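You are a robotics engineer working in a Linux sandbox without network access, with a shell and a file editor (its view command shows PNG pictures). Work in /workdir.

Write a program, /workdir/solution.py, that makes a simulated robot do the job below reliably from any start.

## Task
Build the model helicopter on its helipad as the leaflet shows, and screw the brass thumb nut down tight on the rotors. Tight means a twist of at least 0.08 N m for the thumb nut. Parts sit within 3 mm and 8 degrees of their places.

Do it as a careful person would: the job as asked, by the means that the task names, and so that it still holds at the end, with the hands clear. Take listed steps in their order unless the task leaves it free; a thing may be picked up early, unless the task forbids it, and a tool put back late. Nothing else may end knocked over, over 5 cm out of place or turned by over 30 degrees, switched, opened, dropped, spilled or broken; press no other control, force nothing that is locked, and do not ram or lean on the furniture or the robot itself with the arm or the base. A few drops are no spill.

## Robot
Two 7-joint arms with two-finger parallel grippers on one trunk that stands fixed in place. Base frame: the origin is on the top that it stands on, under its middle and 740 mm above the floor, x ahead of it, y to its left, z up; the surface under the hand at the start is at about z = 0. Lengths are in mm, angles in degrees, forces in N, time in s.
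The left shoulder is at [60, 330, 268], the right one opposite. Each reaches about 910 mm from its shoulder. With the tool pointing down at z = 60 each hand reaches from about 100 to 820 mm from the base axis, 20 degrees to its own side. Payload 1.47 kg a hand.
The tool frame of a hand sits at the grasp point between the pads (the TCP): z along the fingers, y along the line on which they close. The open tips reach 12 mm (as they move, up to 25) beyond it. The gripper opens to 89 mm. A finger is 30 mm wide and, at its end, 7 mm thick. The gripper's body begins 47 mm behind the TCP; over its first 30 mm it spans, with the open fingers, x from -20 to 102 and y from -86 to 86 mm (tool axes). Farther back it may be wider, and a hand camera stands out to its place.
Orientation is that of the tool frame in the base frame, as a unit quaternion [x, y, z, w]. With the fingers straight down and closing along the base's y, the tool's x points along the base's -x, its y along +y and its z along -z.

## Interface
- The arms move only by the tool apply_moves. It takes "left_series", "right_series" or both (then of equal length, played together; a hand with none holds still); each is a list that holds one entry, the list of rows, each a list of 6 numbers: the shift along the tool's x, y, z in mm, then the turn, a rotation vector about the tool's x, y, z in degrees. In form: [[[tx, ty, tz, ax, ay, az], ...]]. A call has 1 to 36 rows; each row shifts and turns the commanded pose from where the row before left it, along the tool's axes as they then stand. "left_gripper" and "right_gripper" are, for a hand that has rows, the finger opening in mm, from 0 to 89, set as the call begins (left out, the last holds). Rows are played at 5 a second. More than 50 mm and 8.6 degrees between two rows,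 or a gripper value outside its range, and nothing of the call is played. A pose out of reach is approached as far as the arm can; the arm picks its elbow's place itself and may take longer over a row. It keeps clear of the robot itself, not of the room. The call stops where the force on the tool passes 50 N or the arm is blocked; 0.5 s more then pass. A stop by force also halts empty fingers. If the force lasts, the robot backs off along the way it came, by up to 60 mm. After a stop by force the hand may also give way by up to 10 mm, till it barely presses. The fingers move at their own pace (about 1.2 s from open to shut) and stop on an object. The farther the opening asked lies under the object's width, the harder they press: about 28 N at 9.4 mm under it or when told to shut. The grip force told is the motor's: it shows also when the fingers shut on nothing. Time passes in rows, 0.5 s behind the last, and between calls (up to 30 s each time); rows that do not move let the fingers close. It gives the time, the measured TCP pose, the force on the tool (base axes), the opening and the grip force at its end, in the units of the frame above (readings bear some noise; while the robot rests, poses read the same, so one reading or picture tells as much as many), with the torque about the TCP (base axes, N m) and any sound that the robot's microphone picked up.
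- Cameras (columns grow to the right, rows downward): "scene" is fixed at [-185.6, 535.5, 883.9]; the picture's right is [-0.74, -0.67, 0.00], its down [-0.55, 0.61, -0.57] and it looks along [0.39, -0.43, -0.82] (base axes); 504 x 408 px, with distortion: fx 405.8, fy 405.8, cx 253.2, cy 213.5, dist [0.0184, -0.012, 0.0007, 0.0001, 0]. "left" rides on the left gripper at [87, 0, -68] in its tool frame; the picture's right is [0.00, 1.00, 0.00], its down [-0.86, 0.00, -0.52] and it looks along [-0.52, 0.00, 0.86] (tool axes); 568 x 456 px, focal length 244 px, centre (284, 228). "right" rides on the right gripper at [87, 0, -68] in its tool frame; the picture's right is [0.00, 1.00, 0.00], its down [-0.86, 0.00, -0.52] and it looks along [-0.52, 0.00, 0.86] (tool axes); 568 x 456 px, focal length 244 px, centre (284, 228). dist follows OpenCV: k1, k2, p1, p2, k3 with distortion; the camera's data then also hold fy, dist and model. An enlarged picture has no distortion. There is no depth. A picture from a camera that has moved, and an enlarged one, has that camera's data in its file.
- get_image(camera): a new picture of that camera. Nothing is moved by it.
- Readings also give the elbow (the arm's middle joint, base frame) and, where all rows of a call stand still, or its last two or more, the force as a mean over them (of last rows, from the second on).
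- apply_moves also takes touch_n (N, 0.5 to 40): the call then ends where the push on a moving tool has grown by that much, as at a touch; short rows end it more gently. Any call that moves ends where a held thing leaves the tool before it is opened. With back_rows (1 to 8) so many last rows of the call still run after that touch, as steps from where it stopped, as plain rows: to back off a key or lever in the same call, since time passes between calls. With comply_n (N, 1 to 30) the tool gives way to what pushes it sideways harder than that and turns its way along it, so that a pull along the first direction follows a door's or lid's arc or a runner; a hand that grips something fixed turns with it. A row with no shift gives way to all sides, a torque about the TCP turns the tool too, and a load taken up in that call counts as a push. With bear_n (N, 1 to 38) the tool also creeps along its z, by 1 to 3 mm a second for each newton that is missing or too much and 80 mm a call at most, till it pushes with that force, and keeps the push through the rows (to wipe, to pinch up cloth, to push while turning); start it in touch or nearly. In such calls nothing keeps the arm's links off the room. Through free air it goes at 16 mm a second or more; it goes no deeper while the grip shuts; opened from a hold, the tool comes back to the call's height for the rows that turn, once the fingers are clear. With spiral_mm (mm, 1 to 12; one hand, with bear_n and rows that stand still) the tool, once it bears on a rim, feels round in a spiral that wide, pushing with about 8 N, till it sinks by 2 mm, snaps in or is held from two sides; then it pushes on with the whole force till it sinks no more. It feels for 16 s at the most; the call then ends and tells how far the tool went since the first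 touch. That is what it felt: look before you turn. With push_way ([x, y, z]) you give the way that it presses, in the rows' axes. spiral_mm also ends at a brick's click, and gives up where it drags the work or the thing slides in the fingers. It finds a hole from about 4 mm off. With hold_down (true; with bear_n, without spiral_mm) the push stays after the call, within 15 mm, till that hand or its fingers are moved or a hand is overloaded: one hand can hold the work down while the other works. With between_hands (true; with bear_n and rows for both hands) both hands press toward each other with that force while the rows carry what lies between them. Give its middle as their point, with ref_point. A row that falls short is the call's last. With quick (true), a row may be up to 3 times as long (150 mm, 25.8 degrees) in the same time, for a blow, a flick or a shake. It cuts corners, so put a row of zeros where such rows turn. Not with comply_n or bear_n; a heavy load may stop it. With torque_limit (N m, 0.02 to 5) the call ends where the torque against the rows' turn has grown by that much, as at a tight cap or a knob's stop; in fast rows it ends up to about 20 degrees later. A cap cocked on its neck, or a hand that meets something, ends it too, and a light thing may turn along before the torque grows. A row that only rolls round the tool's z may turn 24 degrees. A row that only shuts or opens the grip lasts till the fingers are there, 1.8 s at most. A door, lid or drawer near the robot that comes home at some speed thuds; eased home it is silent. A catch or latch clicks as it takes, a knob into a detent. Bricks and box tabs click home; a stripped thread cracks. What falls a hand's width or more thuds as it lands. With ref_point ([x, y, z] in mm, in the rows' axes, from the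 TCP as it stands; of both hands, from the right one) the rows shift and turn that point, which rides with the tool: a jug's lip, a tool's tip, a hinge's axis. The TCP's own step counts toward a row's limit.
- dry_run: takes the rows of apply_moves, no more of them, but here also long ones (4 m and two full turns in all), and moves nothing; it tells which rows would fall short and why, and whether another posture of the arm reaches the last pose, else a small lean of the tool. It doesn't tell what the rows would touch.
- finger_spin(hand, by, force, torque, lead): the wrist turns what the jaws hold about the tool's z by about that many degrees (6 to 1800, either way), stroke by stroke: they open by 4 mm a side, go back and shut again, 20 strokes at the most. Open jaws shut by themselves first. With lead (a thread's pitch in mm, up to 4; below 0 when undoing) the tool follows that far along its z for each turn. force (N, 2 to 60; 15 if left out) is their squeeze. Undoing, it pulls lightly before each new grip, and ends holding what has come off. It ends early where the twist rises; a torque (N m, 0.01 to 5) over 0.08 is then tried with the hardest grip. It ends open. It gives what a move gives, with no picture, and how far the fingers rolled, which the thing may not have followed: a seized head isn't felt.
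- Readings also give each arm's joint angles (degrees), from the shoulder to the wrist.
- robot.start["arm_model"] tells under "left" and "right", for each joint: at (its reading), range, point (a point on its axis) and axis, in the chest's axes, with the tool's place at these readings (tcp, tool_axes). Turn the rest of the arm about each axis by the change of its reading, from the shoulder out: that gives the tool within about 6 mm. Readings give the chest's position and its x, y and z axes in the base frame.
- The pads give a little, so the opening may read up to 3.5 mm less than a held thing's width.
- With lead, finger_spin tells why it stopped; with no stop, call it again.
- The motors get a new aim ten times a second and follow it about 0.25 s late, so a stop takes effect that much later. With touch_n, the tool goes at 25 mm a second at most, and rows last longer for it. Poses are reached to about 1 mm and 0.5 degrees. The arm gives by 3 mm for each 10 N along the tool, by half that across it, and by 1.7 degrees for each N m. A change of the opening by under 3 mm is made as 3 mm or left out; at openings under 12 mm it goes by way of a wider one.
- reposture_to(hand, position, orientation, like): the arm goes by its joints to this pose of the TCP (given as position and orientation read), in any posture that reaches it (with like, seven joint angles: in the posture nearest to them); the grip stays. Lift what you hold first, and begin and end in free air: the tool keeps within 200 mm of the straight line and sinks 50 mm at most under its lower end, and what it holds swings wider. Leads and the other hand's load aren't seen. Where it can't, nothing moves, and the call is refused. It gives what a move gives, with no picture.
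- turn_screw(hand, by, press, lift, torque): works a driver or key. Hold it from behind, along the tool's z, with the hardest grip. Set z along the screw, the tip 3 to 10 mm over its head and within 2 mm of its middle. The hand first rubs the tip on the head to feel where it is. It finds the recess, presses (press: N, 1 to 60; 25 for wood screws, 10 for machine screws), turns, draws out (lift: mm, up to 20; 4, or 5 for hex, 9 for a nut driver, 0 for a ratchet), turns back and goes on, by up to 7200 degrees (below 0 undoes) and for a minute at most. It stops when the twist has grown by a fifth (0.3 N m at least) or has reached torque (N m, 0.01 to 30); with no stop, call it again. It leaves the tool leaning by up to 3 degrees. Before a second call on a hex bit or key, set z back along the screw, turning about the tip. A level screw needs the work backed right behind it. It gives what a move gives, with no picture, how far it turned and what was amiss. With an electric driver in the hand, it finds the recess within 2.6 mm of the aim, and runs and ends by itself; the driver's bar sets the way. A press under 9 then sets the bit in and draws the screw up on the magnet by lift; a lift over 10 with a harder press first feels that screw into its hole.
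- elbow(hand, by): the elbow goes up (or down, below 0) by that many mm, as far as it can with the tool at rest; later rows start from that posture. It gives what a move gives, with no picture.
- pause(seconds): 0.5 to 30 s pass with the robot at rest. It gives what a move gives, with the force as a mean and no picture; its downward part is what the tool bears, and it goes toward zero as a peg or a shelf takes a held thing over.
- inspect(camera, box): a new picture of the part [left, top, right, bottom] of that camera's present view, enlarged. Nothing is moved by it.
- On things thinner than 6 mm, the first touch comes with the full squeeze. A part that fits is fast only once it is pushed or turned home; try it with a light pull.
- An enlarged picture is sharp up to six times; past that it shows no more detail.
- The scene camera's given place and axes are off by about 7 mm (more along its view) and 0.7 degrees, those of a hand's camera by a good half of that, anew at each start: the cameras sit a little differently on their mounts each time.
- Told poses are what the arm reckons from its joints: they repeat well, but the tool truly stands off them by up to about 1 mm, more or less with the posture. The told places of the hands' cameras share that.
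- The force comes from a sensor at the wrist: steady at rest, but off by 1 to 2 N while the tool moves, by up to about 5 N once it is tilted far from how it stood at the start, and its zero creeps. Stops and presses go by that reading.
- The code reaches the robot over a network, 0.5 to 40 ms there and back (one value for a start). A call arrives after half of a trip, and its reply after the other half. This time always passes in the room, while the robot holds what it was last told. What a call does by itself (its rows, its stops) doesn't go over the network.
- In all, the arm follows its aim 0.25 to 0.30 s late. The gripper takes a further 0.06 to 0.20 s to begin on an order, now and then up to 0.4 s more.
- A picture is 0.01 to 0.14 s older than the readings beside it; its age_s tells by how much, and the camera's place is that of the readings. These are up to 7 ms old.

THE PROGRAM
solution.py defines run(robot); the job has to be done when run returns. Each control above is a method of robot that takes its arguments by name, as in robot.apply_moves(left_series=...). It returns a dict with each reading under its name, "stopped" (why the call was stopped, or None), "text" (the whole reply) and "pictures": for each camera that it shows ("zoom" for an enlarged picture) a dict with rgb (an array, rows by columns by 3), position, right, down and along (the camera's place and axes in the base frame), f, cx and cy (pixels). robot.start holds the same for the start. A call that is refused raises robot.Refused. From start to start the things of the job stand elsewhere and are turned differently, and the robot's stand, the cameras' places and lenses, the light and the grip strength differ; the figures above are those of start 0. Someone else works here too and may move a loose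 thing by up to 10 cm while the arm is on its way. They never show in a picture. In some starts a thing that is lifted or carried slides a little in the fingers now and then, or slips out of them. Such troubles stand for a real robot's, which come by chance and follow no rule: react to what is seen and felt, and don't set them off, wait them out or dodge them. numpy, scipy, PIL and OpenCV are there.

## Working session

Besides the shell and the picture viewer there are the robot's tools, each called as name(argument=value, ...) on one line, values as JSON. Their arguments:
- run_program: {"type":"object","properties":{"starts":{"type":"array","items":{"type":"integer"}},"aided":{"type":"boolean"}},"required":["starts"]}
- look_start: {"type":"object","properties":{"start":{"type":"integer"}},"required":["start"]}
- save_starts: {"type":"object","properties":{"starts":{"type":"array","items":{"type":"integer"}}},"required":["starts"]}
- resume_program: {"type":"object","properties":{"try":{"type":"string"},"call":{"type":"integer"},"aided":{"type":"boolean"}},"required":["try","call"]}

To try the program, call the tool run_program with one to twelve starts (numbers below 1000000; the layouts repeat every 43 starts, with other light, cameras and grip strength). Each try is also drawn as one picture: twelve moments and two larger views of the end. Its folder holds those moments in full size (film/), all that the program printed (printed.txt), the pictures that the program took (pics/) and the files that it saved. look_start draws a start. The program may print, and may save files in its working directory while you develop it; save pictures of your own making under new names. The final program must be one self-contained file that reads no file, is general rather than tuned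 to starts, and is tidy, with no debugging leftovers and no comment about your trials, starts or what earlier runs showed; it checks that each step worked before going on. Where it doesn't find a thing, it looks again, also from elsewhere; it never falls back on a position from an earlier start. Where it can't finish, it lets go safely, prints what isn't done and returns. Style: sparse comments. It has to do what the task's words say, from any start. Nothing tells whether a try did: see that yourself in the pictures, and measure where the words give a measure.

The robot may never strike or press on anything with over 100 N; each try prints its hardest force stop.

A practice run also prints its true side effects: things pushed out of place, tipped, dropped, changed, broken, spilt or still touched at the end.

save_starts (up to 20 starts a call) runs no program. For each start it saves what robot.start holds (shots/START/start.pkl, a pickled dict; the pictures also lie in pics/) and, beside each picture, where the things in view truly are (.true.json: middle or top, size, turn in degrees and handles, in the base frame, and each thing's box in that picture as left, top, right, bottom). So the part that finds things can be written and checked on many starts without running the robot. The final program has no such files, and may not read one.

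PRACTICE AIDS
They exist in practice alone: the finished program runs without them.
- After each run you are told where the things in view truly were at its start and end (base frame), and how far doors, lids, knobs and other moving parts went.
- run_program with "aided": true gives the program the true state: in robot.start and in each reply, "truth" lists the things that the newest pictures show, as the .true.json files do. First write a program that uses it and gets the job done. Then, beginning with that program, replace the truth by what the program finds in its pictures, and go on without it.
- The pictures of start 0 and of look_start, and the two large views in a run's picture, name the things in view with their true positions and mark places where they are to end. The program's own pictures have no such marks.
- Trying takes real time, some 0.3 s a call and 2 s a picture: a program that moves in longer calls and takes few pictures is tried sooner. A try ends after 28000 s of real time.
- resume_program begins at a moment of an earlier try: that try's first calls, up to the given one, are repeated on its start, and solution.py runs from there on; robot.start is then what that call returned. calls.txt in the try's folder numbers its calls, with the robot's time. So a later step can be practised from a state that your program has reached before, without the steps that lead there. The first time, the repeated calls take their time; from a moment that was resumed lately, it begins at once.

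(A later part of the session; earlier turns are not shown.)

```bash
cd /workdir && cat src/a_geom.py src/b_models.py
```

```text
import collections
import functools
import itertools

import cv2
import numpy as np
from scipy.spatial.transform import Rotation

X, Y, Z = np.eye(3)


def unit(v):
    return v / np.maximum(np.linalg.norm(v, axis=-1, keepdims=True), 1e-12)


def rot(axis, degrees=1.0):
    return Rotation.from_rotvec(np.radians(degrees) * np.asarray(axis, float)).as_matrix()


def rotvec(R):
    return np.degrees(Rotation.from_matrix(R[:3, :3]).as_rotvec())


def pose(p=(0, 0, 0), R=np.eye(3)):
    T = np.eye(4)
    T[:3, :3], T[:3, 3] = R, p
    return T


def inv(T):
    return pose(-T[:3, :3].T @ T[:3, 3], T[:3, :3].T)


def apply(T, pts):
    return np.asarray(pts, float) @ T[:3, :3].T + T[:3, 3]


def shifted(T, by):
    return pose(T[:3, 3] + by, T[:3, :3])


def angle(a, b):
    return np.degrees(np.arccos(np.clip(np.dot(unit(a), unit(b)), -1, 1)))


def swing(a, b):
    """The smallest rotation that takes direction a to direction b."""
    axis = np.cross(a, b)
    if np.linalg.norm(axis) < 1e-9:
        axis = np.cross(a, X if abs(a[0]) < 0.9 else Y)
    return rot(unit(axis), angle(a, b))


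class Solid:
    """A convex body lofted between two rings of points."""

    def __init__(self, a, b, colour):
        a, b = np.array(a, float), np.array(b, float)
        n = len(a)
        self.points, self.colour = np.vstack([a, b]), colour
        self.faces = [a, b] + [np.array([a[i], a[(i + 1) % n], b[(i + 1) % n], b[i]]) for i in range(n)]
        middles = np.array([f.mean(0) for f in self.faces])
        normals = unit(np.array([np.cross(f - m, np.roll(f, -1, 0) - m).sum(0) for f, m in zip(self.faces, middles)]))
        normals *= np.sign(np.sum(normals * (middles - self.points.mean(0)), 1))[:, None]
        self.normals, self.offsets = normals, np.sum(normals * middles, 1)
        self.edges = []
        for i in range(n):
            j, side = (i + 1) % n, normals[2 + i]
            self.edges += [(a[i], a[j], normals[0], side, 0), (b[i], b[j], normals[1], side, 0),
                           (a[j], b[j], side, normals[2 + j], 0)]


def level(outline, z):
    return [(x, y, z) for x, y in outline]


def prism(outline, z0, z1, colour, top=None):
    return Solid(level(outline, z0), level(outline if top is None else top, z1), colour)


def mirrored(half):
    return list(half) + [(x, -y) for x, y in half[::-1]]


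def circle(x, y, r, n=24, phase=0):
    return [(x + r * np.cos(a), y + r * np.sin(a)) for a in (np.arange(n) + phase) * 2 * np.pi / n]


def rect(x0, x1, y0, y1):
    return [(x0, y0), (x1, y0), (x1, y1), (x0, y1)]


def chamfered(x0, x1, y, cx, cy):
    return mirrored([(x0, cy - y), (x0 + cx, -y), (x1 - cx, -y), (x1, cy - y)])


def marking(ring, normal, bright):
    """Edges of a painted shape or hole; bright is +1 if its inside is the lighter side, -1 if the darker."""
    ring, normal = np.array(ring, float), np.array(normal, float)
    if np.cross(ring - ring.mean(0), np.roll(ring, -1, 0) - ring.mean(0)).sum(0) @ normal < 0:
        ring = ring[::-1]
    return [(p, q, normal, normal, bright) for p, q in zip(ring, np.roll(ring, -1, 0))]


class Shape:
    """Convex solids with points sampled along their edges."""

    def __init__(self, solids, markings=(), step=1.5):
        self.solids = solids
        self.points = np.vstack([s.points for s in solids])
        self.normals = np.vstack([s.normals for s in solids])
        self.offsets = np.concatenate([s.offsets for s in solids])
        self.first = np.cumsum([0] + [len(s.offsets) for s in solids[:-1]])
        self.low, self.high = self.points.min(0), self.points.max(0)
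        self.middle, self.radius = (self.low + self.high) / 2, np.linalg.norm(self.high - self.low) / 2
        edges = [e for s in solids for e in s.edges] + list(markings)
        p, q, n1, n2, bright = (np.array(c) for c in zip(*edges))
        count = np.maximum(1, np.round(np.linalg.norm(q - p, axis=1) / step)).astype(int)
        k = np.repeat(np.arange(len(p)), count)
        t = np.concatenate([(np.arange(c) + 0.5) / c for c in count])
        at = p[k] + (q - p)[k] * t[:, None]
        painted = k >= len(edges) - len(markings)
        beside = unit(np.cross(unit(n1 + n2)[k], (q - p)[k]))
        buried = (self.distance(at + 0.12 * unit(n1 + n2)[k] + 0.2 * beside) < 0) & \
                 (self.distance(at + 0.12 * unit(n1 + n2)[k] - 0.2 * beside) < 0)
        flush = np.zeros(len(k), bool)
        for n in (n1[k], n2[k]):
            onward = unit(np.cross(n, (q - p)[k]))
            flat = [(self.distance(at + s * onward - 0.1 * n) < 0) & (self.distance(at + s * onward + 0.1 * n) > 0)
                    for s in (0.5, -0.5)]
            flush |= flat[0] & flat[1]
        keep = painted | ~(buried | flush)
        k, self.at = k[keep], at[keep]
        self.tangent, self.n1, self.n2, self.bright = unit(q - p)[k], n1[k], n2[k], bright[k]
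        self.d1, self.d2 = np.sum(self.at * self.n1, 1), np.sum(self.at * self.n2, 1)
        self.sharp = painted[keep] | (np.sum(self.n1 * self.n2, 1) < 0.9)
        self.probes = np.vstack([self.points, self.at[np.unique(np.round(self.at / 3), axis=0, return_index=True)[1]]])

    def skin(self):
        """Points spread over the surface, with their normals and colours."""
        triangles = [(f[0], f[i], f[i + 1], n, s.colour) for s in self.solids
                     for f, n in zip(s.faces, s.normals) for i in range(1, len(f) - 1)]
        a, b, c, normals, colours = (np.array(column) for column in zip(*triangles))
        area = np.cumsum(np.linalg.norm(np.cross(b - a, c - a), axis=1))
        k = np.searchsorted(area, (np.arange(240) + 0.5) / 240 * area[-1])
        w = np.random.default_rng(0).dirichlet((1, 1, 1), len(k))
        pts = a[k] * w[:, :1] + b[k] * w[:, 1:2] + c[k] * w[:, 2:] + 0.5 * normals[k]
        free = self.distance(pts) > 0
        return pts[free], normals[k][free], colours[k][free]

    def distance(self, pts):
        """A lower bound of each point's distance from the shape; negative inside."""
        return np.maximum.reduceat(pts @ self.normals.T - self.offsets, self.first, axis=1).min(1)

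    def least_distance(self, pts, enough):
        near = pts[np.maximum(self.low - pts, pts - self.high).max(1) < enough]
        return min(enough, self.distance(near).min()) if len(near) else enough

    def hides(self, pts, eye, grow=-0.15):
        """Whether the shape lies between each point and the eye."""
        gap = self.offsets + grow - pts @ self.normals.T
        rate = (eye - pts) @ self.normals.T
        t = gap / np.where(np.abs(rate) < 1e-9, 1e-9, rate)
        enter = np.maximum.reduceat(np.where(rate <= -1e-9, t, 0), self.first, axis=1)
        leave = np.minimum.reduceat(np.where(rate > -1e-9, t, 1), self.first, axis=1)
        return (np.maximum(enter, 0) < np.minimum(leave, 1)).any(1)

    def seen_edges(self, eye, most=2000):
        """Indices of the edge points in sight from the eye, and which of them lie on an outline."""
        f1, f2 = self.n1 @ eye > self.d1, self.n2 @ eye > self.d2
        k = np.flatnonzero((f1 != f2) | (f1 & self.sharp))
        k = k[::len(k) // most + 1]
        k = k[~self.hides(self.at[k], eye)]
        return k, (f1 != f2)[k]


def gap(shape, T, others, enough=30):
    """The least distance from a shape at a pose to other (shape, pose) pairs, as far as it is under enough."""
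    for other, P in others:
        if np.linalg.norm(apply(P, other.middle) - apply(T, shape.middle)) < shape.radius + other.radius + enough:
            between = inv(P) @ T
            enough = other.least_distance(apply(between, shape.probes), enough)
            enough = shape.least_distance(apply(inv(between), other.probes), enough)
    return enough
from a_geom import *

# Parts are modelled upright, nose toward +x, with their underside at z = 0.


def pin(x, y, z0, z1, colour="wood", tip=1.8):
    return [prism(circle(x, y, 3, 16), z0, z1 - 1.5, colour),
            prism(circle(x, y, 3, 16), z1 - 1.5, z1, colour, circle(x, y, tip, 16))]


def holes(spots, z, up):
    return [e for x, y in spots for e in marking(level(circle(x, y, 3.3), z), Z * up, -1)]


def side_panels(y, boxes, bright):
    return [e for s in (-1, 1) for box in boxes
            for e in marking([(x, s * y, z) for x, z in rect(*box)], Y * s, bright)]


def bar(section, x0, x1, colour):
    return Solid([(x0, y, z) for y, z in section], [(x1, y, z) for y, z in section], colour)


def helipad_shape():
    solids = [prism(rect(-135, 135, -55, 55), 0, 18, "slate"), prism(circle(-78, 0, 5), 18, 57, "wood")]
    paint = [(rect(-131.5, 131.5, -51.4, 51.4), 1), (rect(-129.9, 129.9, -49.9, 49.9), -1),
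             (circle(52.3, 0, 49.8, 64), 1), (circle(52.3, 0, 46, 64), -1), ([(108.3, -18), (126, 0), (108.3, 18)], 1)]
    return Shape(solids + pin(33, 0, 18, 42) + pin(67, 0, 18, 42),
                 [e for ring, bright in paint for e in marking(level(ring, 18.2), Z, bright)], 3)


def gear_shape():
    solids = [prism(chamfered(-27, 27, 12.8, 3.5, 3), 7, 15, "dark")]
    skid = [(y + np.sign(y), z + np.sign(z)) for y, z in circle(0, 0, 2, 20, 0.5)]
    for s in (-1, 1):
        solids.append(bar([(25 * s + y, 3 + z) for y, z in skid], -41.6, 41.6, "dark"))
        leg = [(14 * s, 15), (27 * s, 5.5), (23 * s, 4), (12 * s, 11)]
        solids += [bar(leg, x - 3, x + 3, "dark") for x in (-20, 20)]
    spots = [(-17, 0), (17, 0)]
    return Shape(solids, holes(spots, 15, 1) + holes(spots, 7, -1))


def cabin_shape():
    solids = [prism(rect(-35, 29, -22, 22), 0, 42, "grey"),
              prism(mirrored([(29, -22), (55, -18), (65, -8)]), 0, 16, "grey"),
              prism(mirrored([(-65, -12), (-35, -21.8)]), 0, 24, "grey")]
    solids += pin(-3, 0, 42, 110, "brass", 2) + pin(-23, 0, 42, 51) + pin(44, -8, 16, 25) + pin(44, 8, 16, 25)
    solids += pin(-58, 0, 24, 33) + pin(-45, 0, 24, 33)
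    panels = side_panels(22, [(-27, -9, 24, 37), (1, 19, 24, 37), (-34, 28, 10, 17)], 0)
    return Shape(solids, panels + holes([(-20, 0), (14, 0)], 0, -1))


def boom_shape():
    solids = [prism(mirrored([(-66, -7), (36, -11), (66, -11)]), 0, 15, "grey"),
              prism(rect(-36, -18, -24, 24), 9.5, 12.5, "orange")]
    return Shape(solids + pin(-58, 0, 15, 24) + pin(-45, 0, 15, 24), holes([(44, 0), (57, 0)], 0, -1))


def canopy_shape():
    base, top = mirrored([(-17, -21), (7, -17.5), (17, -8)]), mirrored([(-17, -17.5), (-7, -15), (-2, -7.5)])
    return Shape([prism(base, 0, 12, "blue"), prism(base, 12, 25, "blue", top)], holes([(-3, -8), (-3, 8)], 0, -1), 1)


def fin_shape():
    outline = [(-11, 12), (17, 12), (-3, 33), (-17, 33)]
    blade = Solid([(x, -3, z) for x, z in outline], [(x, 3, z) for x, z in outline], "red")
    return Shape([prism(chamfered(-11, 17, 7, 2, 2), 0, 12, "red"), blade], holes([(-3.5, 0), (9.5, 0)], 0, -1), 1)


def cowl_shape():
    spots = [(-16, 0), (4, 0)]
    return Shape([prism(mirrored([(-26, -12), (-18, -17), (18, -17), (26, -9)]), 0, 16, "white")],
                 holes(spots, 16, 1) + holes(spots, 0, -1) + side_panels(17, [(-12, 10, 5, 11)], -1), 1)


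def rotor_shape():
    solids = [prism(circle(0, 0, 11), 0, 14, "grey")]
    for x0, x1, colour in (-104, -88, "yellow"), (-88, 88, "dark"), (88, 104, "yellow"):
        solids.append(prism(rect(x0, x1, -6.4, 6.4), 8, 11, colour))
    tips = [e for x0 in (-104, 88) for z, up in ((11, 1), (8, -1))
            for e in marking(level(rect(x0, x0 + 16, -6.4, 6.4), z), Z * up, 1)[1 if x0 < 0 else 3::4]]
    return Shape(solids, holes([(0, 0)], 14, 1) + holes([(0, 0)], 0, -1) + tips)


def spacer_shape():
    return Shape([prism(circle(0, 0, 8), 0, 12, "steel")], holes([(0, 0)], 12, 1) + holes([(0, 0)], 0, -1), 1)


def nut_shape():
    return Shape([prism(circle(0, 0, 13), 4, 13, "brass"), prism(circle(0, 0, 7), 0, 4, "brass")],
                 holes([(0, 0)], 13, 1) + holes([(0, 0)], 0, -1), 1)


def leaflet_shape():
    """A tent of card; the origin lies at the middle of its printed face's lower edge."""
    outline = [(0, 0), (193, 0), (135, 265)]
    return Shape([Solid([(x, -210, z) for x, z in outline], [(x, 210, z) for x, z in outline], "white")], step=6)


def board_shape():
    strips = [prism(rect(82, 108, y - 4, y + 4), 8, 11, "wood") for y in (215, 300)]
    return Shape([prism(rect(-140, 140, -380, 380), 0, 8, "green")] + strips, step=3)


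TABLE = Shape([prism(rect(-300, 1200, -1200, 1200), -400, 0, "wood")], step=1000), np.eye(4)
TRUNK = Shape([prism(rect(-300, 75, -55, 55), 0, 130, "dark")], step=20), np.eye(4)
PLINTH = Shape([prism(circle(0, 0, 79), 0, 290, "grey")], step=15)
SHAPES = {"board": board_shape(), "leaflet": leaflet_shape(),
          "helipad": helipad_shape(), "gear": gear_shape(), "cabin": cabin_shape(), "boom": boom_shape(),
          "canopy": canopy_shape(), "fin": fin_shape(), "cowl": cowl_shape(), "rotor": rotor_shape(),
          "spacer": spacer_shape(), "nut": nut_shape()}


def fingertip(opening):
    """How far the tips reach beyond the TCP: the fingers swing on 55 mm links."""
    return np.sqrt(55 ** 2 - (opening / 2 - 9) ** 2) - 30


@functools.lru_cache(maxsize=None)
def hand_shape(opening, fingers=True):
    tip, y = fingertip(opening), opening / 2
    solids = [prism(rect(-20, 20, -52, 52), -77, -47, "hand"), prism(rect(-43, 43, -64, 64), -160, -77, "hand"),
              prism(rect(68, 102, -24, 24), -98, -55, "camera")]
    for s in (-1, 1):
        solids += [prism(rect(-15, 15, s * y, s * (y + 7)), tip - 48, tip, "finger"),
                   prism(rect(-13, 13, s * (y + 7), s * (y + 27)), tip - 48, tip - 13, "hand",
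                         rect(-13, 13, s * (y + 7), s * (y + 13))),
                   prism(rect(-19, 19, s * 10, s * max(50, y + 42)), -77, tip - 46, "hand",
                         rect(-19, 19, s * (y + 3), s * (y + 36)))]
    return Shape([s for s in solids if fingers or s.colour != "finger"], step=6)
```

```bash
cd /workdir && cat src/c_vision.py src/d_arm.py
```

```text
from b_models import *

CAMERA = pose([87, 0, -68], rot(Y, -31.2) @ rot(Z, 90))
FOCAL, PICTURE = 244.3, np.array([568, 456])


class View:
    """A picture with its camera; blockers are (shape, pose) pairs of the robot that stand in it."""

    def __init__(self, picture, mount=np.eye(4), blockers=()):
        axes = np.c_[picture["right"], picture["down"], picture["along"]]
        self.told = pose(picture["position"], Rotation.from_matrix(axes).as_matrix())
        self.camera, self.blockers = self.told @ mount, list(blockers)
        self.f, self.centre = picture["f"], np.array([picture["cx"], picture["cy"]]) - 0.5
        self.rgb = picture["rgb"]
        self.size = np.array(self.rgb.shape[1::-1])
        self.image = cv2.GaussianBlur(self.rgb.astype(np.float32), (0, 0), 0.9)

    @property
    def eye(self):
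        return self.camera[:3, 3]

    def project(self, pts):
        q = apply(inv(self.camera), pts)
        return q[..., :2] / np.maximum(q[..., 2:], 1) * self.f + self.centre

    def rays(self, pixels):
        q = (np.asarray(pixels, float) - self.centre) / self.f
        return np.concatenate([q, np.ones_like(q[..., :1])], -1) @ self.camera[:3, :3].T

    def on_level(self, pixels, z):
        rays = self.rays(pixels)
        return self.eye + rays * ((z - self.eye[2]) / np.minimum(rays[..., 2:], -1e-3))

    def mm_per_pixel(self, pts):
        return np.maximum((pts - self.eye) @ self.camera[:3, 2], 1) / self.f

    def clear(self, pts, others=()):
        """Whether each point lies in the picture with nothing in front of it."""
        u = self.project(pts)
        ok = np.all((u > 4) & (u < self.size - 5), 1)
        for shape, T in self.blockers + list(others):
            k = np.flatnonzero(ok)
            eye, local = apply(inv(T), self.eye), apply(inv(T), pts[k])
            near = np.linalg.norm(np.cross(unit(local - eye), shape.middle - eye), axis=1) < shape.radius + 1
            if near.any() and shape.distance(eye[None])[0] > 1:
                ok[k[near]] = ~shape.hides(local[near], eye, 0.3)
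        return ok


def sample(image, pixels):
    pixels = pixels.astype(np.float32)
    return cv2.remap(image, pixels[..., 0], pixels[..., 1], cv2.INTER_LINEAR, borderMode=cv2.BORDER_REPLICATE)


class Edges:
    """The model edges that a view should show, each with the nearest strong edge found across it."""

    def __init__(self, view, shape, T, reach, others=()):
        k, outline = shape.seen_edges(apply(inv(T), view.eye))
        ok = view.clear(apply(T, shape.at[k]), others)
        k, self.outline = k[ok], outline[ok] | (shape.bright[k[ok]] != 0)
        self.view, self.local, self.count = view, shape.at[k], len(k)
        if not len(k):
            return
        pts = apply(T, self.local)
        u = view.project(pts)
        ahead = view.project(apply(T, self.local + 0.1 * shape.tangent[k])) - u
        along = unit(ahead)
        self.normal, self.scale = np.c_[along[:, 1], -along[:, 0]], view.mm_per_pixel(pts)
        self.length = np.minimum(np.linalg.norm(ahead, axis=1) * self.scale / 0.1, 1)
        span = float(np.clip(reach / np.median(self.scale), 2, 45))
        step = max(0.5, span / 24)
        s = np.arange(-np.ceil(span / step) - 2, np.ceil(span / step) + 3) * step
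        line = u[:, None] + self.normal[:, None] * s[:, None]
        profile = sum(sample(view.image, line + a * along[:, None]) for a in (-1.5, 0, 1.5)) / 3
        change = (profile[:, 2:] - profile[:, :-2]) / max(1, step)
        strength = np.linalg.norm(change, axis=2) / (profile.mean((1, 2))[:, None] + 20)
        strength[shape.bright[k][:, None] * change[..., :2].sum(2) < 0] = 0
        left, mid, right = strength[:, :-2], strength[:, 1:-1], strength[:, 2:]
        merit = np.where((mid > left) & (mid >= right) & (mid > 0.03), np.minimum(mid, 0.3) ** 0.7, 0)
        merit *= np.exp(-1.5 * (s[2:-2] / span) ** 2)
        best = np.arange(len(k)), merit.argmax(1)
        bend = np.minimum(left[best] - 2 * mid[best] + right[best], -1e-6)
        offset = s[2:-2][best[1]] + step * np.clip(0.5 * (left[best] - right[best]) / bend, -0.5, 0.5)
        self.found = u + self.normal * offset[:, None]
        self.weight = np.minimum(mid[best] / 0.1, 1) * (merit[best] > 0) * self.length

    def errors(self, T, offset=np.zeros(3)):
        """Distances in mm across the edges, and their gradients with respect to the points."""
        pts = apply(T, self.local) - offset
        view = self.view
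        u = view.project(pts)
        slope = np.c_[self.normal, -np.sum(self.normal * (u - view.centre), 1) / view.f] @ view.camera[:3, :3].T
        return np.sum((u - self.found) * self.normal, 1) * self.scale, slope, pts


class Fit:
    """The pose of a shape fitted to the edges in some views; support is the share of its edges that were met.

    spread gives how far the guess may be off (shift, then turn, along the given axes), play how far each camera may.
    With calibrate, the common error of the cameras' mount is fitted as well. Given matches are kept throughout.
    """

    def __init__(self, shape, guess, views, reaches, spread=(20,) * 6, axes=np.eye(3), others=(), play=0.4,
                 calibrate=False, matches=None):
        self.pose, self.mount, self.support, self.seen = guess, np.eye(4), 0.0, 0
        offsets, drift = np.zeros((len(views), 3)), np.zeros(6)
        stiffness = 1 / np.r_[spread, np.repeat((4, 0.5) if calibrate else (1e-4, 1e-4), 3),
                              np.full(offsets.size, play if len(views) > 1 else 1e-4)] ** 2
        for reach in reaches:
            T, middle = self.pose, apply(self.pose, shape.middle)
            self.edges = matches or [Edges(v, shape, shifted(T, -d), reach, others) for v, d in zip(views, offsets)]
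            rows = [self.equations(e, i, middle, axes, offsets) for i, e in enumerate(self.edges) if e.count]
            if not rows:
                return
            J, error, weight, scale = (np.concatenate(c) for c in zip(*rows))
            gone = np.r_[(middle - apply(guess, shape.middle)) @ axes, rotvec(T[:3, :3] @ guess[:3, :3].T) @ axes,
                         drift, offsets.ravel()]
            x = np.zeros(len(gone))
            for narrowing in (1, 0.6, 0.4, 0.25, 0.18):
                w = weight / (1 + ((error + J @ x) / np.maximum(reach * narrowing, 0.6 * scale)) ** 2) ** 2
                x = np.linalg.solve(J.T @ (J * w[:, None]) + np.diag(stiffness), -J.T @ (error * w) - stiffness * gone)
            R = rot(axes @ x[3:6])
            self.pose = pose(middle + axes @ x[:3] - R @ middle, R) @ T
            offsets += x[12:].reshape(-1, 3)
            if calibrate:
                drift += x[6:12]
                self.mount = self.mount @ pose(x[6:9], rot(x[9:12]))
                for view in views:
                    view.camera = view.camera @ pose(x[6:9], rot(x[9:12]))
        self.offsets, self.supports = offsets, []
        met = expected = 0
        for e, d in zip(self.edges, offsets):
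            if e.count:
                share = np.where(e.outline, 1, 0.4)
                hit = np.sum(share * e.weight * np.exp(-(e.errors(self.pose, d)[0] / (0.3 + e.scale)) ** 2))
                met, expected = met + hit, expected + np.sum(share * e.length)
                self.supports.append(hit / np.sum(share * e.length))
        self.support, self.seen = met / expected, expected

    def equations(self, edges, index, middle, axes, offsets):
        error, slope, pts = edges.errors(self.pose, offsets[index])
        R, degree = edges.view.camera[:3, :3], np.radians(1)
        J = np.zeros((edges.count, 12 + offsets.size))
        J[:, :6] = np.c_[slope @ axes, degree * np.cross(pts - middle, slope) @ axes]
        J[:, 6:12] = -np.c_[slope @ R, degree * np.cross(pts - edges.view.eye, slope) @ R]
        J[:, 12 + 3 * index:15 + 3 * index] = -slope
        weight = edges.weight * min(1, 80 / edges.count) / (0.12 ** 2 + (0.5 * edges.scale) ** 2)
        return J, error, weight, edges.scale
from c_vision import *

DOWN = np.diag([-1.0, 1.0, -1.0])


class Trouble(Exception):
    """A step did not work."""


class Arm:
    """One arm: its kinematics, its latest readings, its camera and its moves."""

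    def __init__(self, robot, side, readings):
        self.robot, self.side, self.readings = robot, side, readings
        model = robot.start["arm_model"][side]
        chest = pose(readings["chest position"], np.array(readings["chest axes"]).T)
        self.zero, self.range = np.array(model["at"]), np.array(model["range"])
        self.pivots, self.axes = apply(chest, model["point"]), unit(np.array(model["axis"]) @ chest[:3, :3].T)
        self.tip = chest @ pose(model["tcp"], Rotation.from_matrix(np.array(model["tool_axes"]).T).as_matrix())
        self.base, self.sign = self.pivots[0], self.axes[0, 2]
        self.aim, self.mount, self.load = self.tool, np.eye(4), None
        self.rest = np.array([25.0, -22, 0, 55, 0, 95, 0])

    def read(self, name):
        return np.array(self.readings[f"{self.side}_{name}"], float)

    @property
    def tool(self):
        return pose(self.read("position"), Rotation.from_quat(self.read("orientation")).as_matrix())

    @property
    def joints(self):
        return self.read("joint angles")

    @property
    def width(self):
        return float(self.read("gripper_width"))

    def forward(self, q):
        """The tool pose and each joint's pivot and axis."""
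        turns = Rotation.from_rotvec(self.axes * np.radians(q - self.zero)[:, None]).as_matrix()
        R, t, pivots, axes = np.eye(3), np.zeros(3), [], []
        for turn, p, a in zip(turns, self.pivots, self.axes):
            pivots.append(R @ p + t)
            axes.append(R @ a)
            R = R @ turn
            t = pivots[-1] - R @ p
        return pose(t, R) @ self.tip, np.array(pivots), np.array(axes)

    def balls(self, q):
        """Rows of x, y, z, radius that cover the arm: 9 up to the elbow, 9 to the wrist, the rest for the hand."""
        T, (shoulder, _, upper, elbow, _, wrist, _), axes = self.forward(q)
        fore = axes[4] * np.sign(axes[4] @ (wrist - elbow))
        out = [(shoulder - Z * h, r) for h, r in ((255, 64), (180, 48), (100, 48))]
        out += [(shoulder + (upper - shoulder) * t + axes[1] * self.sign * o, r) for t, o, r in
                ((0, -20, 54), (0, 85, 52), (0.25, 88, 50), (0.47, 80, 50), (0.5, 10, 52), (0.75, 0, 52))]
        out += [(elbow - axes[3] * self.sign * o, 48) for o in (0, 70)]
        out += [(wrist - fore * d - axes[j] * self.sign * o, r) for d, j, o, r in
                ((312, 3, 65, 48), (242, 3, 20, 48), (172, 3, 0, 45), (112, 5, 20, 45), (57, 5, 60, 38),
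                 (0, 5, 65, 40), (0, 5, 0, 42))]
        out += [(apply(T, p), r) for p, r in (((0, 0, -255), 42), ((0, 0, -205), 42), ((0, 0, -155), 42),
                                              ((0, 0, -105), 45), ((0, 42, -60), 32), ((0, -42, -60), 32),
                                              ((0, 0, -5), 35), ((85, 0, -82), 26), ((60, 0, -125), 20))]
        return np.array([(*p, r) for p, r in out])

    def solve(self, T, seed, held=None):
        """Joint angles near the seed for a tool pose, one joint being held as it is, or None."""
        q, free = np.array(seed, float), [j for j in range(7) if j != held]
        for _ in range(20):
            now, pivots, axes = self.forward(q)
            error = np.r_[(T[:3, 3] - now[:3, 3]) / 300, np.radians(rotvec(T[:3, :3] @ now[:3, :3].T))]
            if np.abs(error).max() < 1e-3:
                q = (q + 180) % 360 - 180
                within = np.all((q > self.range[:, 0] + 8) & (q < self.range[:, 1] - 8)) and 30 < q[3] < 169
                return q if within else None
            J = np.c_[np.cross(axes, now[:3, 3] - pivots) / 300, axes].T[:, free]
            step = np.degrees(J.T @ np.linalg.solve(J @ J.T + 3e-4 * np.eye(6), error))
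            q[free] += step * min(1, 30 / np.abs(step[:-1]).max())
        return None

    def postures(self, T):
        """Elbow-up postures for a tool pose; those with the wrist flipped, which reach nearer, come last."""
        wrist = T[:3, 3] - 247 * T[:3, 2] - self.base
        bearing = self.sign * np.degrees(np.arctan2(wrist[1], wrist[0]))
        seeds = [(2, [0, -15, 0, 125, 0, 70]), (2, [-35, -15, 35, 125, 20, 70]), (2, [35, -15, -35, 125, -20, 70]),
                 (4, [-50, -15, 50, 140, -158, -40]), (4, [50, -15, -50, 140, 158, -40])]
        for held, seed in seeds if np.linalg.norm(wrist) < 720 else ():
            seed = np.r_[seed, 0] + np.eye(7)[0] * bearing
            twist = self.forward(seed)[0][:3, :3].T @ T[:3, :3]
            roll = np.degrees(np.arctan2(twist[1, 0] - twist[0, 1], twist[0, 0] + twist[1, 1]))
            seed[6] = roll * np.sign(self.axes[6] @ self.tip[:3, 2])
            q = self.solve(T, seed, held)
            if q is not None and abs(q[2]) > 90:
                q[:3] = (q[0] % 360 - 180, -q[1], q[2] % 360 - 180)
            if q is not None and abs(q[0]) < 150 and self.forward(q)[1][3, 2] > 300:
                yield q

    def call(self, name, **arguments):
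        reply = getattr(self.robot, name)(**arguments)
        self.readings.update(reply)
        return reply

    def rows(self, goal, step):
        start = self.aim
        shift, turn = goal[:3, 3] - start[:3, 3], rotvec(start[:3, :3].T @ goal[:3, :3])
        n = int(max(1, np.ceil(np.linalg.norm(shift) / step), np.ceil(np.linalg.norm(turn) / min(8, step))))
        return [np.r_[(start[:3, :3] @ rot(turn, i / n)).T @ shift / n, turn / n].tolist() for i in range(n)]

    def play(self, rows, opening=None, **options):
        if opening is not None:
            options[f"{self.side}_gripper"] = float(np.clip(opening, 0, 89))
        return self.call("apply_moves", **{f"{self.side}_series": [rows]}, **options)

    def move(self, goal, step=30, **options):
        """Moves in a straight line; returns why it was stopped, or None."""
        rows = self.rows(goal, step)
        for i in range(0, len(rows), 36):
            stopped = self.play(rows[i:i + 36], **options)["stopped"]
            if stopped:
                self.aim = self.tool
                return stopped
        self.aim = goal
        return None

    def grip(self, opening):
        self.play([[0.0] * 6], opening)

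    def swing(self, q, goal=None):
        """Turns the joints evenly to q, in shorter stretches where the robot refuses a long one."""
        start, done = self.joints, 0
        span = np.abs(q - start)[:6].max()
        step = 1 / np.ceil(span / 50 + 1e-6)
        while done < 0.999:
            share = min(1, done + step)
            like = start + (q - start) * share
            T = goal if share > 0.999 and goal is not None else self.forward(like)[0]
            try:
                reply = self.call("reposture_to", hand=self.side, position=T[:3, 3].tolist(), like=like.tolist(),
                                  orientation=Rotation.from_matrix(T[:3, :3]).as_quat().tolist())
            except self.robot.Refused as refusal:
                step /= 2
                if step * span < 4:
                    raise Trouble(f"the {self.side} arm finds no way") from refusal
                continue
            self.aim, done = self.tool if reply["stopped"] else T, share
            if reply["stopped"]:
                raise Trouble(f"the {self.side} arm was stopped: {reply['stopped']}")

    def picture(self, centre, half_width):
        """An enlarged picture round a pixel."""
        half = PICTURE / PICTURE[0] * np.clip(half_width, PICTURE[0] / 12, PICTURE[0] / 2)
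        centre = np.clip(centre, half, PICTURE - half)
        box = np.round(np.r_[centre - half, centre + half]).astype(int).tolist()
        return self.robot.inspect(camera=self.side, box=box)["pictures"]["zoom"]

    def view(self, picture):
        return View(picture, self.mount, [(hand_shape(round(self.width)), self.tool)])

    def look(self, pts, border=15):
        """An enlarged view of some points."""
        q = apply(inv(self.tool @ CAMERA @ self.mount), pts)
        q = q[q[:, 2] > 20]
        if not len(q):
            raise Trouble("nothing to see from here")
        u = np.clip(q[:, :2] / q[:, 2:] * FOCAL + PICTURE / 2, 0, PICTURE)
        half = (u.max(0) - u.min(0)) / 2 + border * FOCAL / q[:, 2].mean()
        return self.view(self.picture((u.max(0) + u.min(0)) / 2, np.max(half * PICTURE[0] / PICTURE)))

    def panorama(self):
        """The part of the camera's field that the hand leaves free, enlarged tile by tile."""
        scale, size = 3, (3 * 568, 3 * 296)
        whole = dict(f=FOCAL * scale, cx=284 * scale, cy=228 * scale, rgb=np.zeros((*size[::-1], 3), np.uint8))
        for centre in itertools.product((95, 284, 473), (76, 222)):
            tile = self.picture(centre, 97)
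            k = whole["f"] / tile["f"]
            M = np.array([[k, 0, whole["cx"] - 0.5 - k * (tile["cx"] - 0.5)],
                          [0, k, whole["cy"] - 0.5 - k * (tile["cy"] - 0.5)]])
            cv2.warpAffine(tile["rgb"], M, size, whole["rgb"], borderMode=cv2.BORDER_TRANSPARENT)
        return self.view({**tile, **whole})
```

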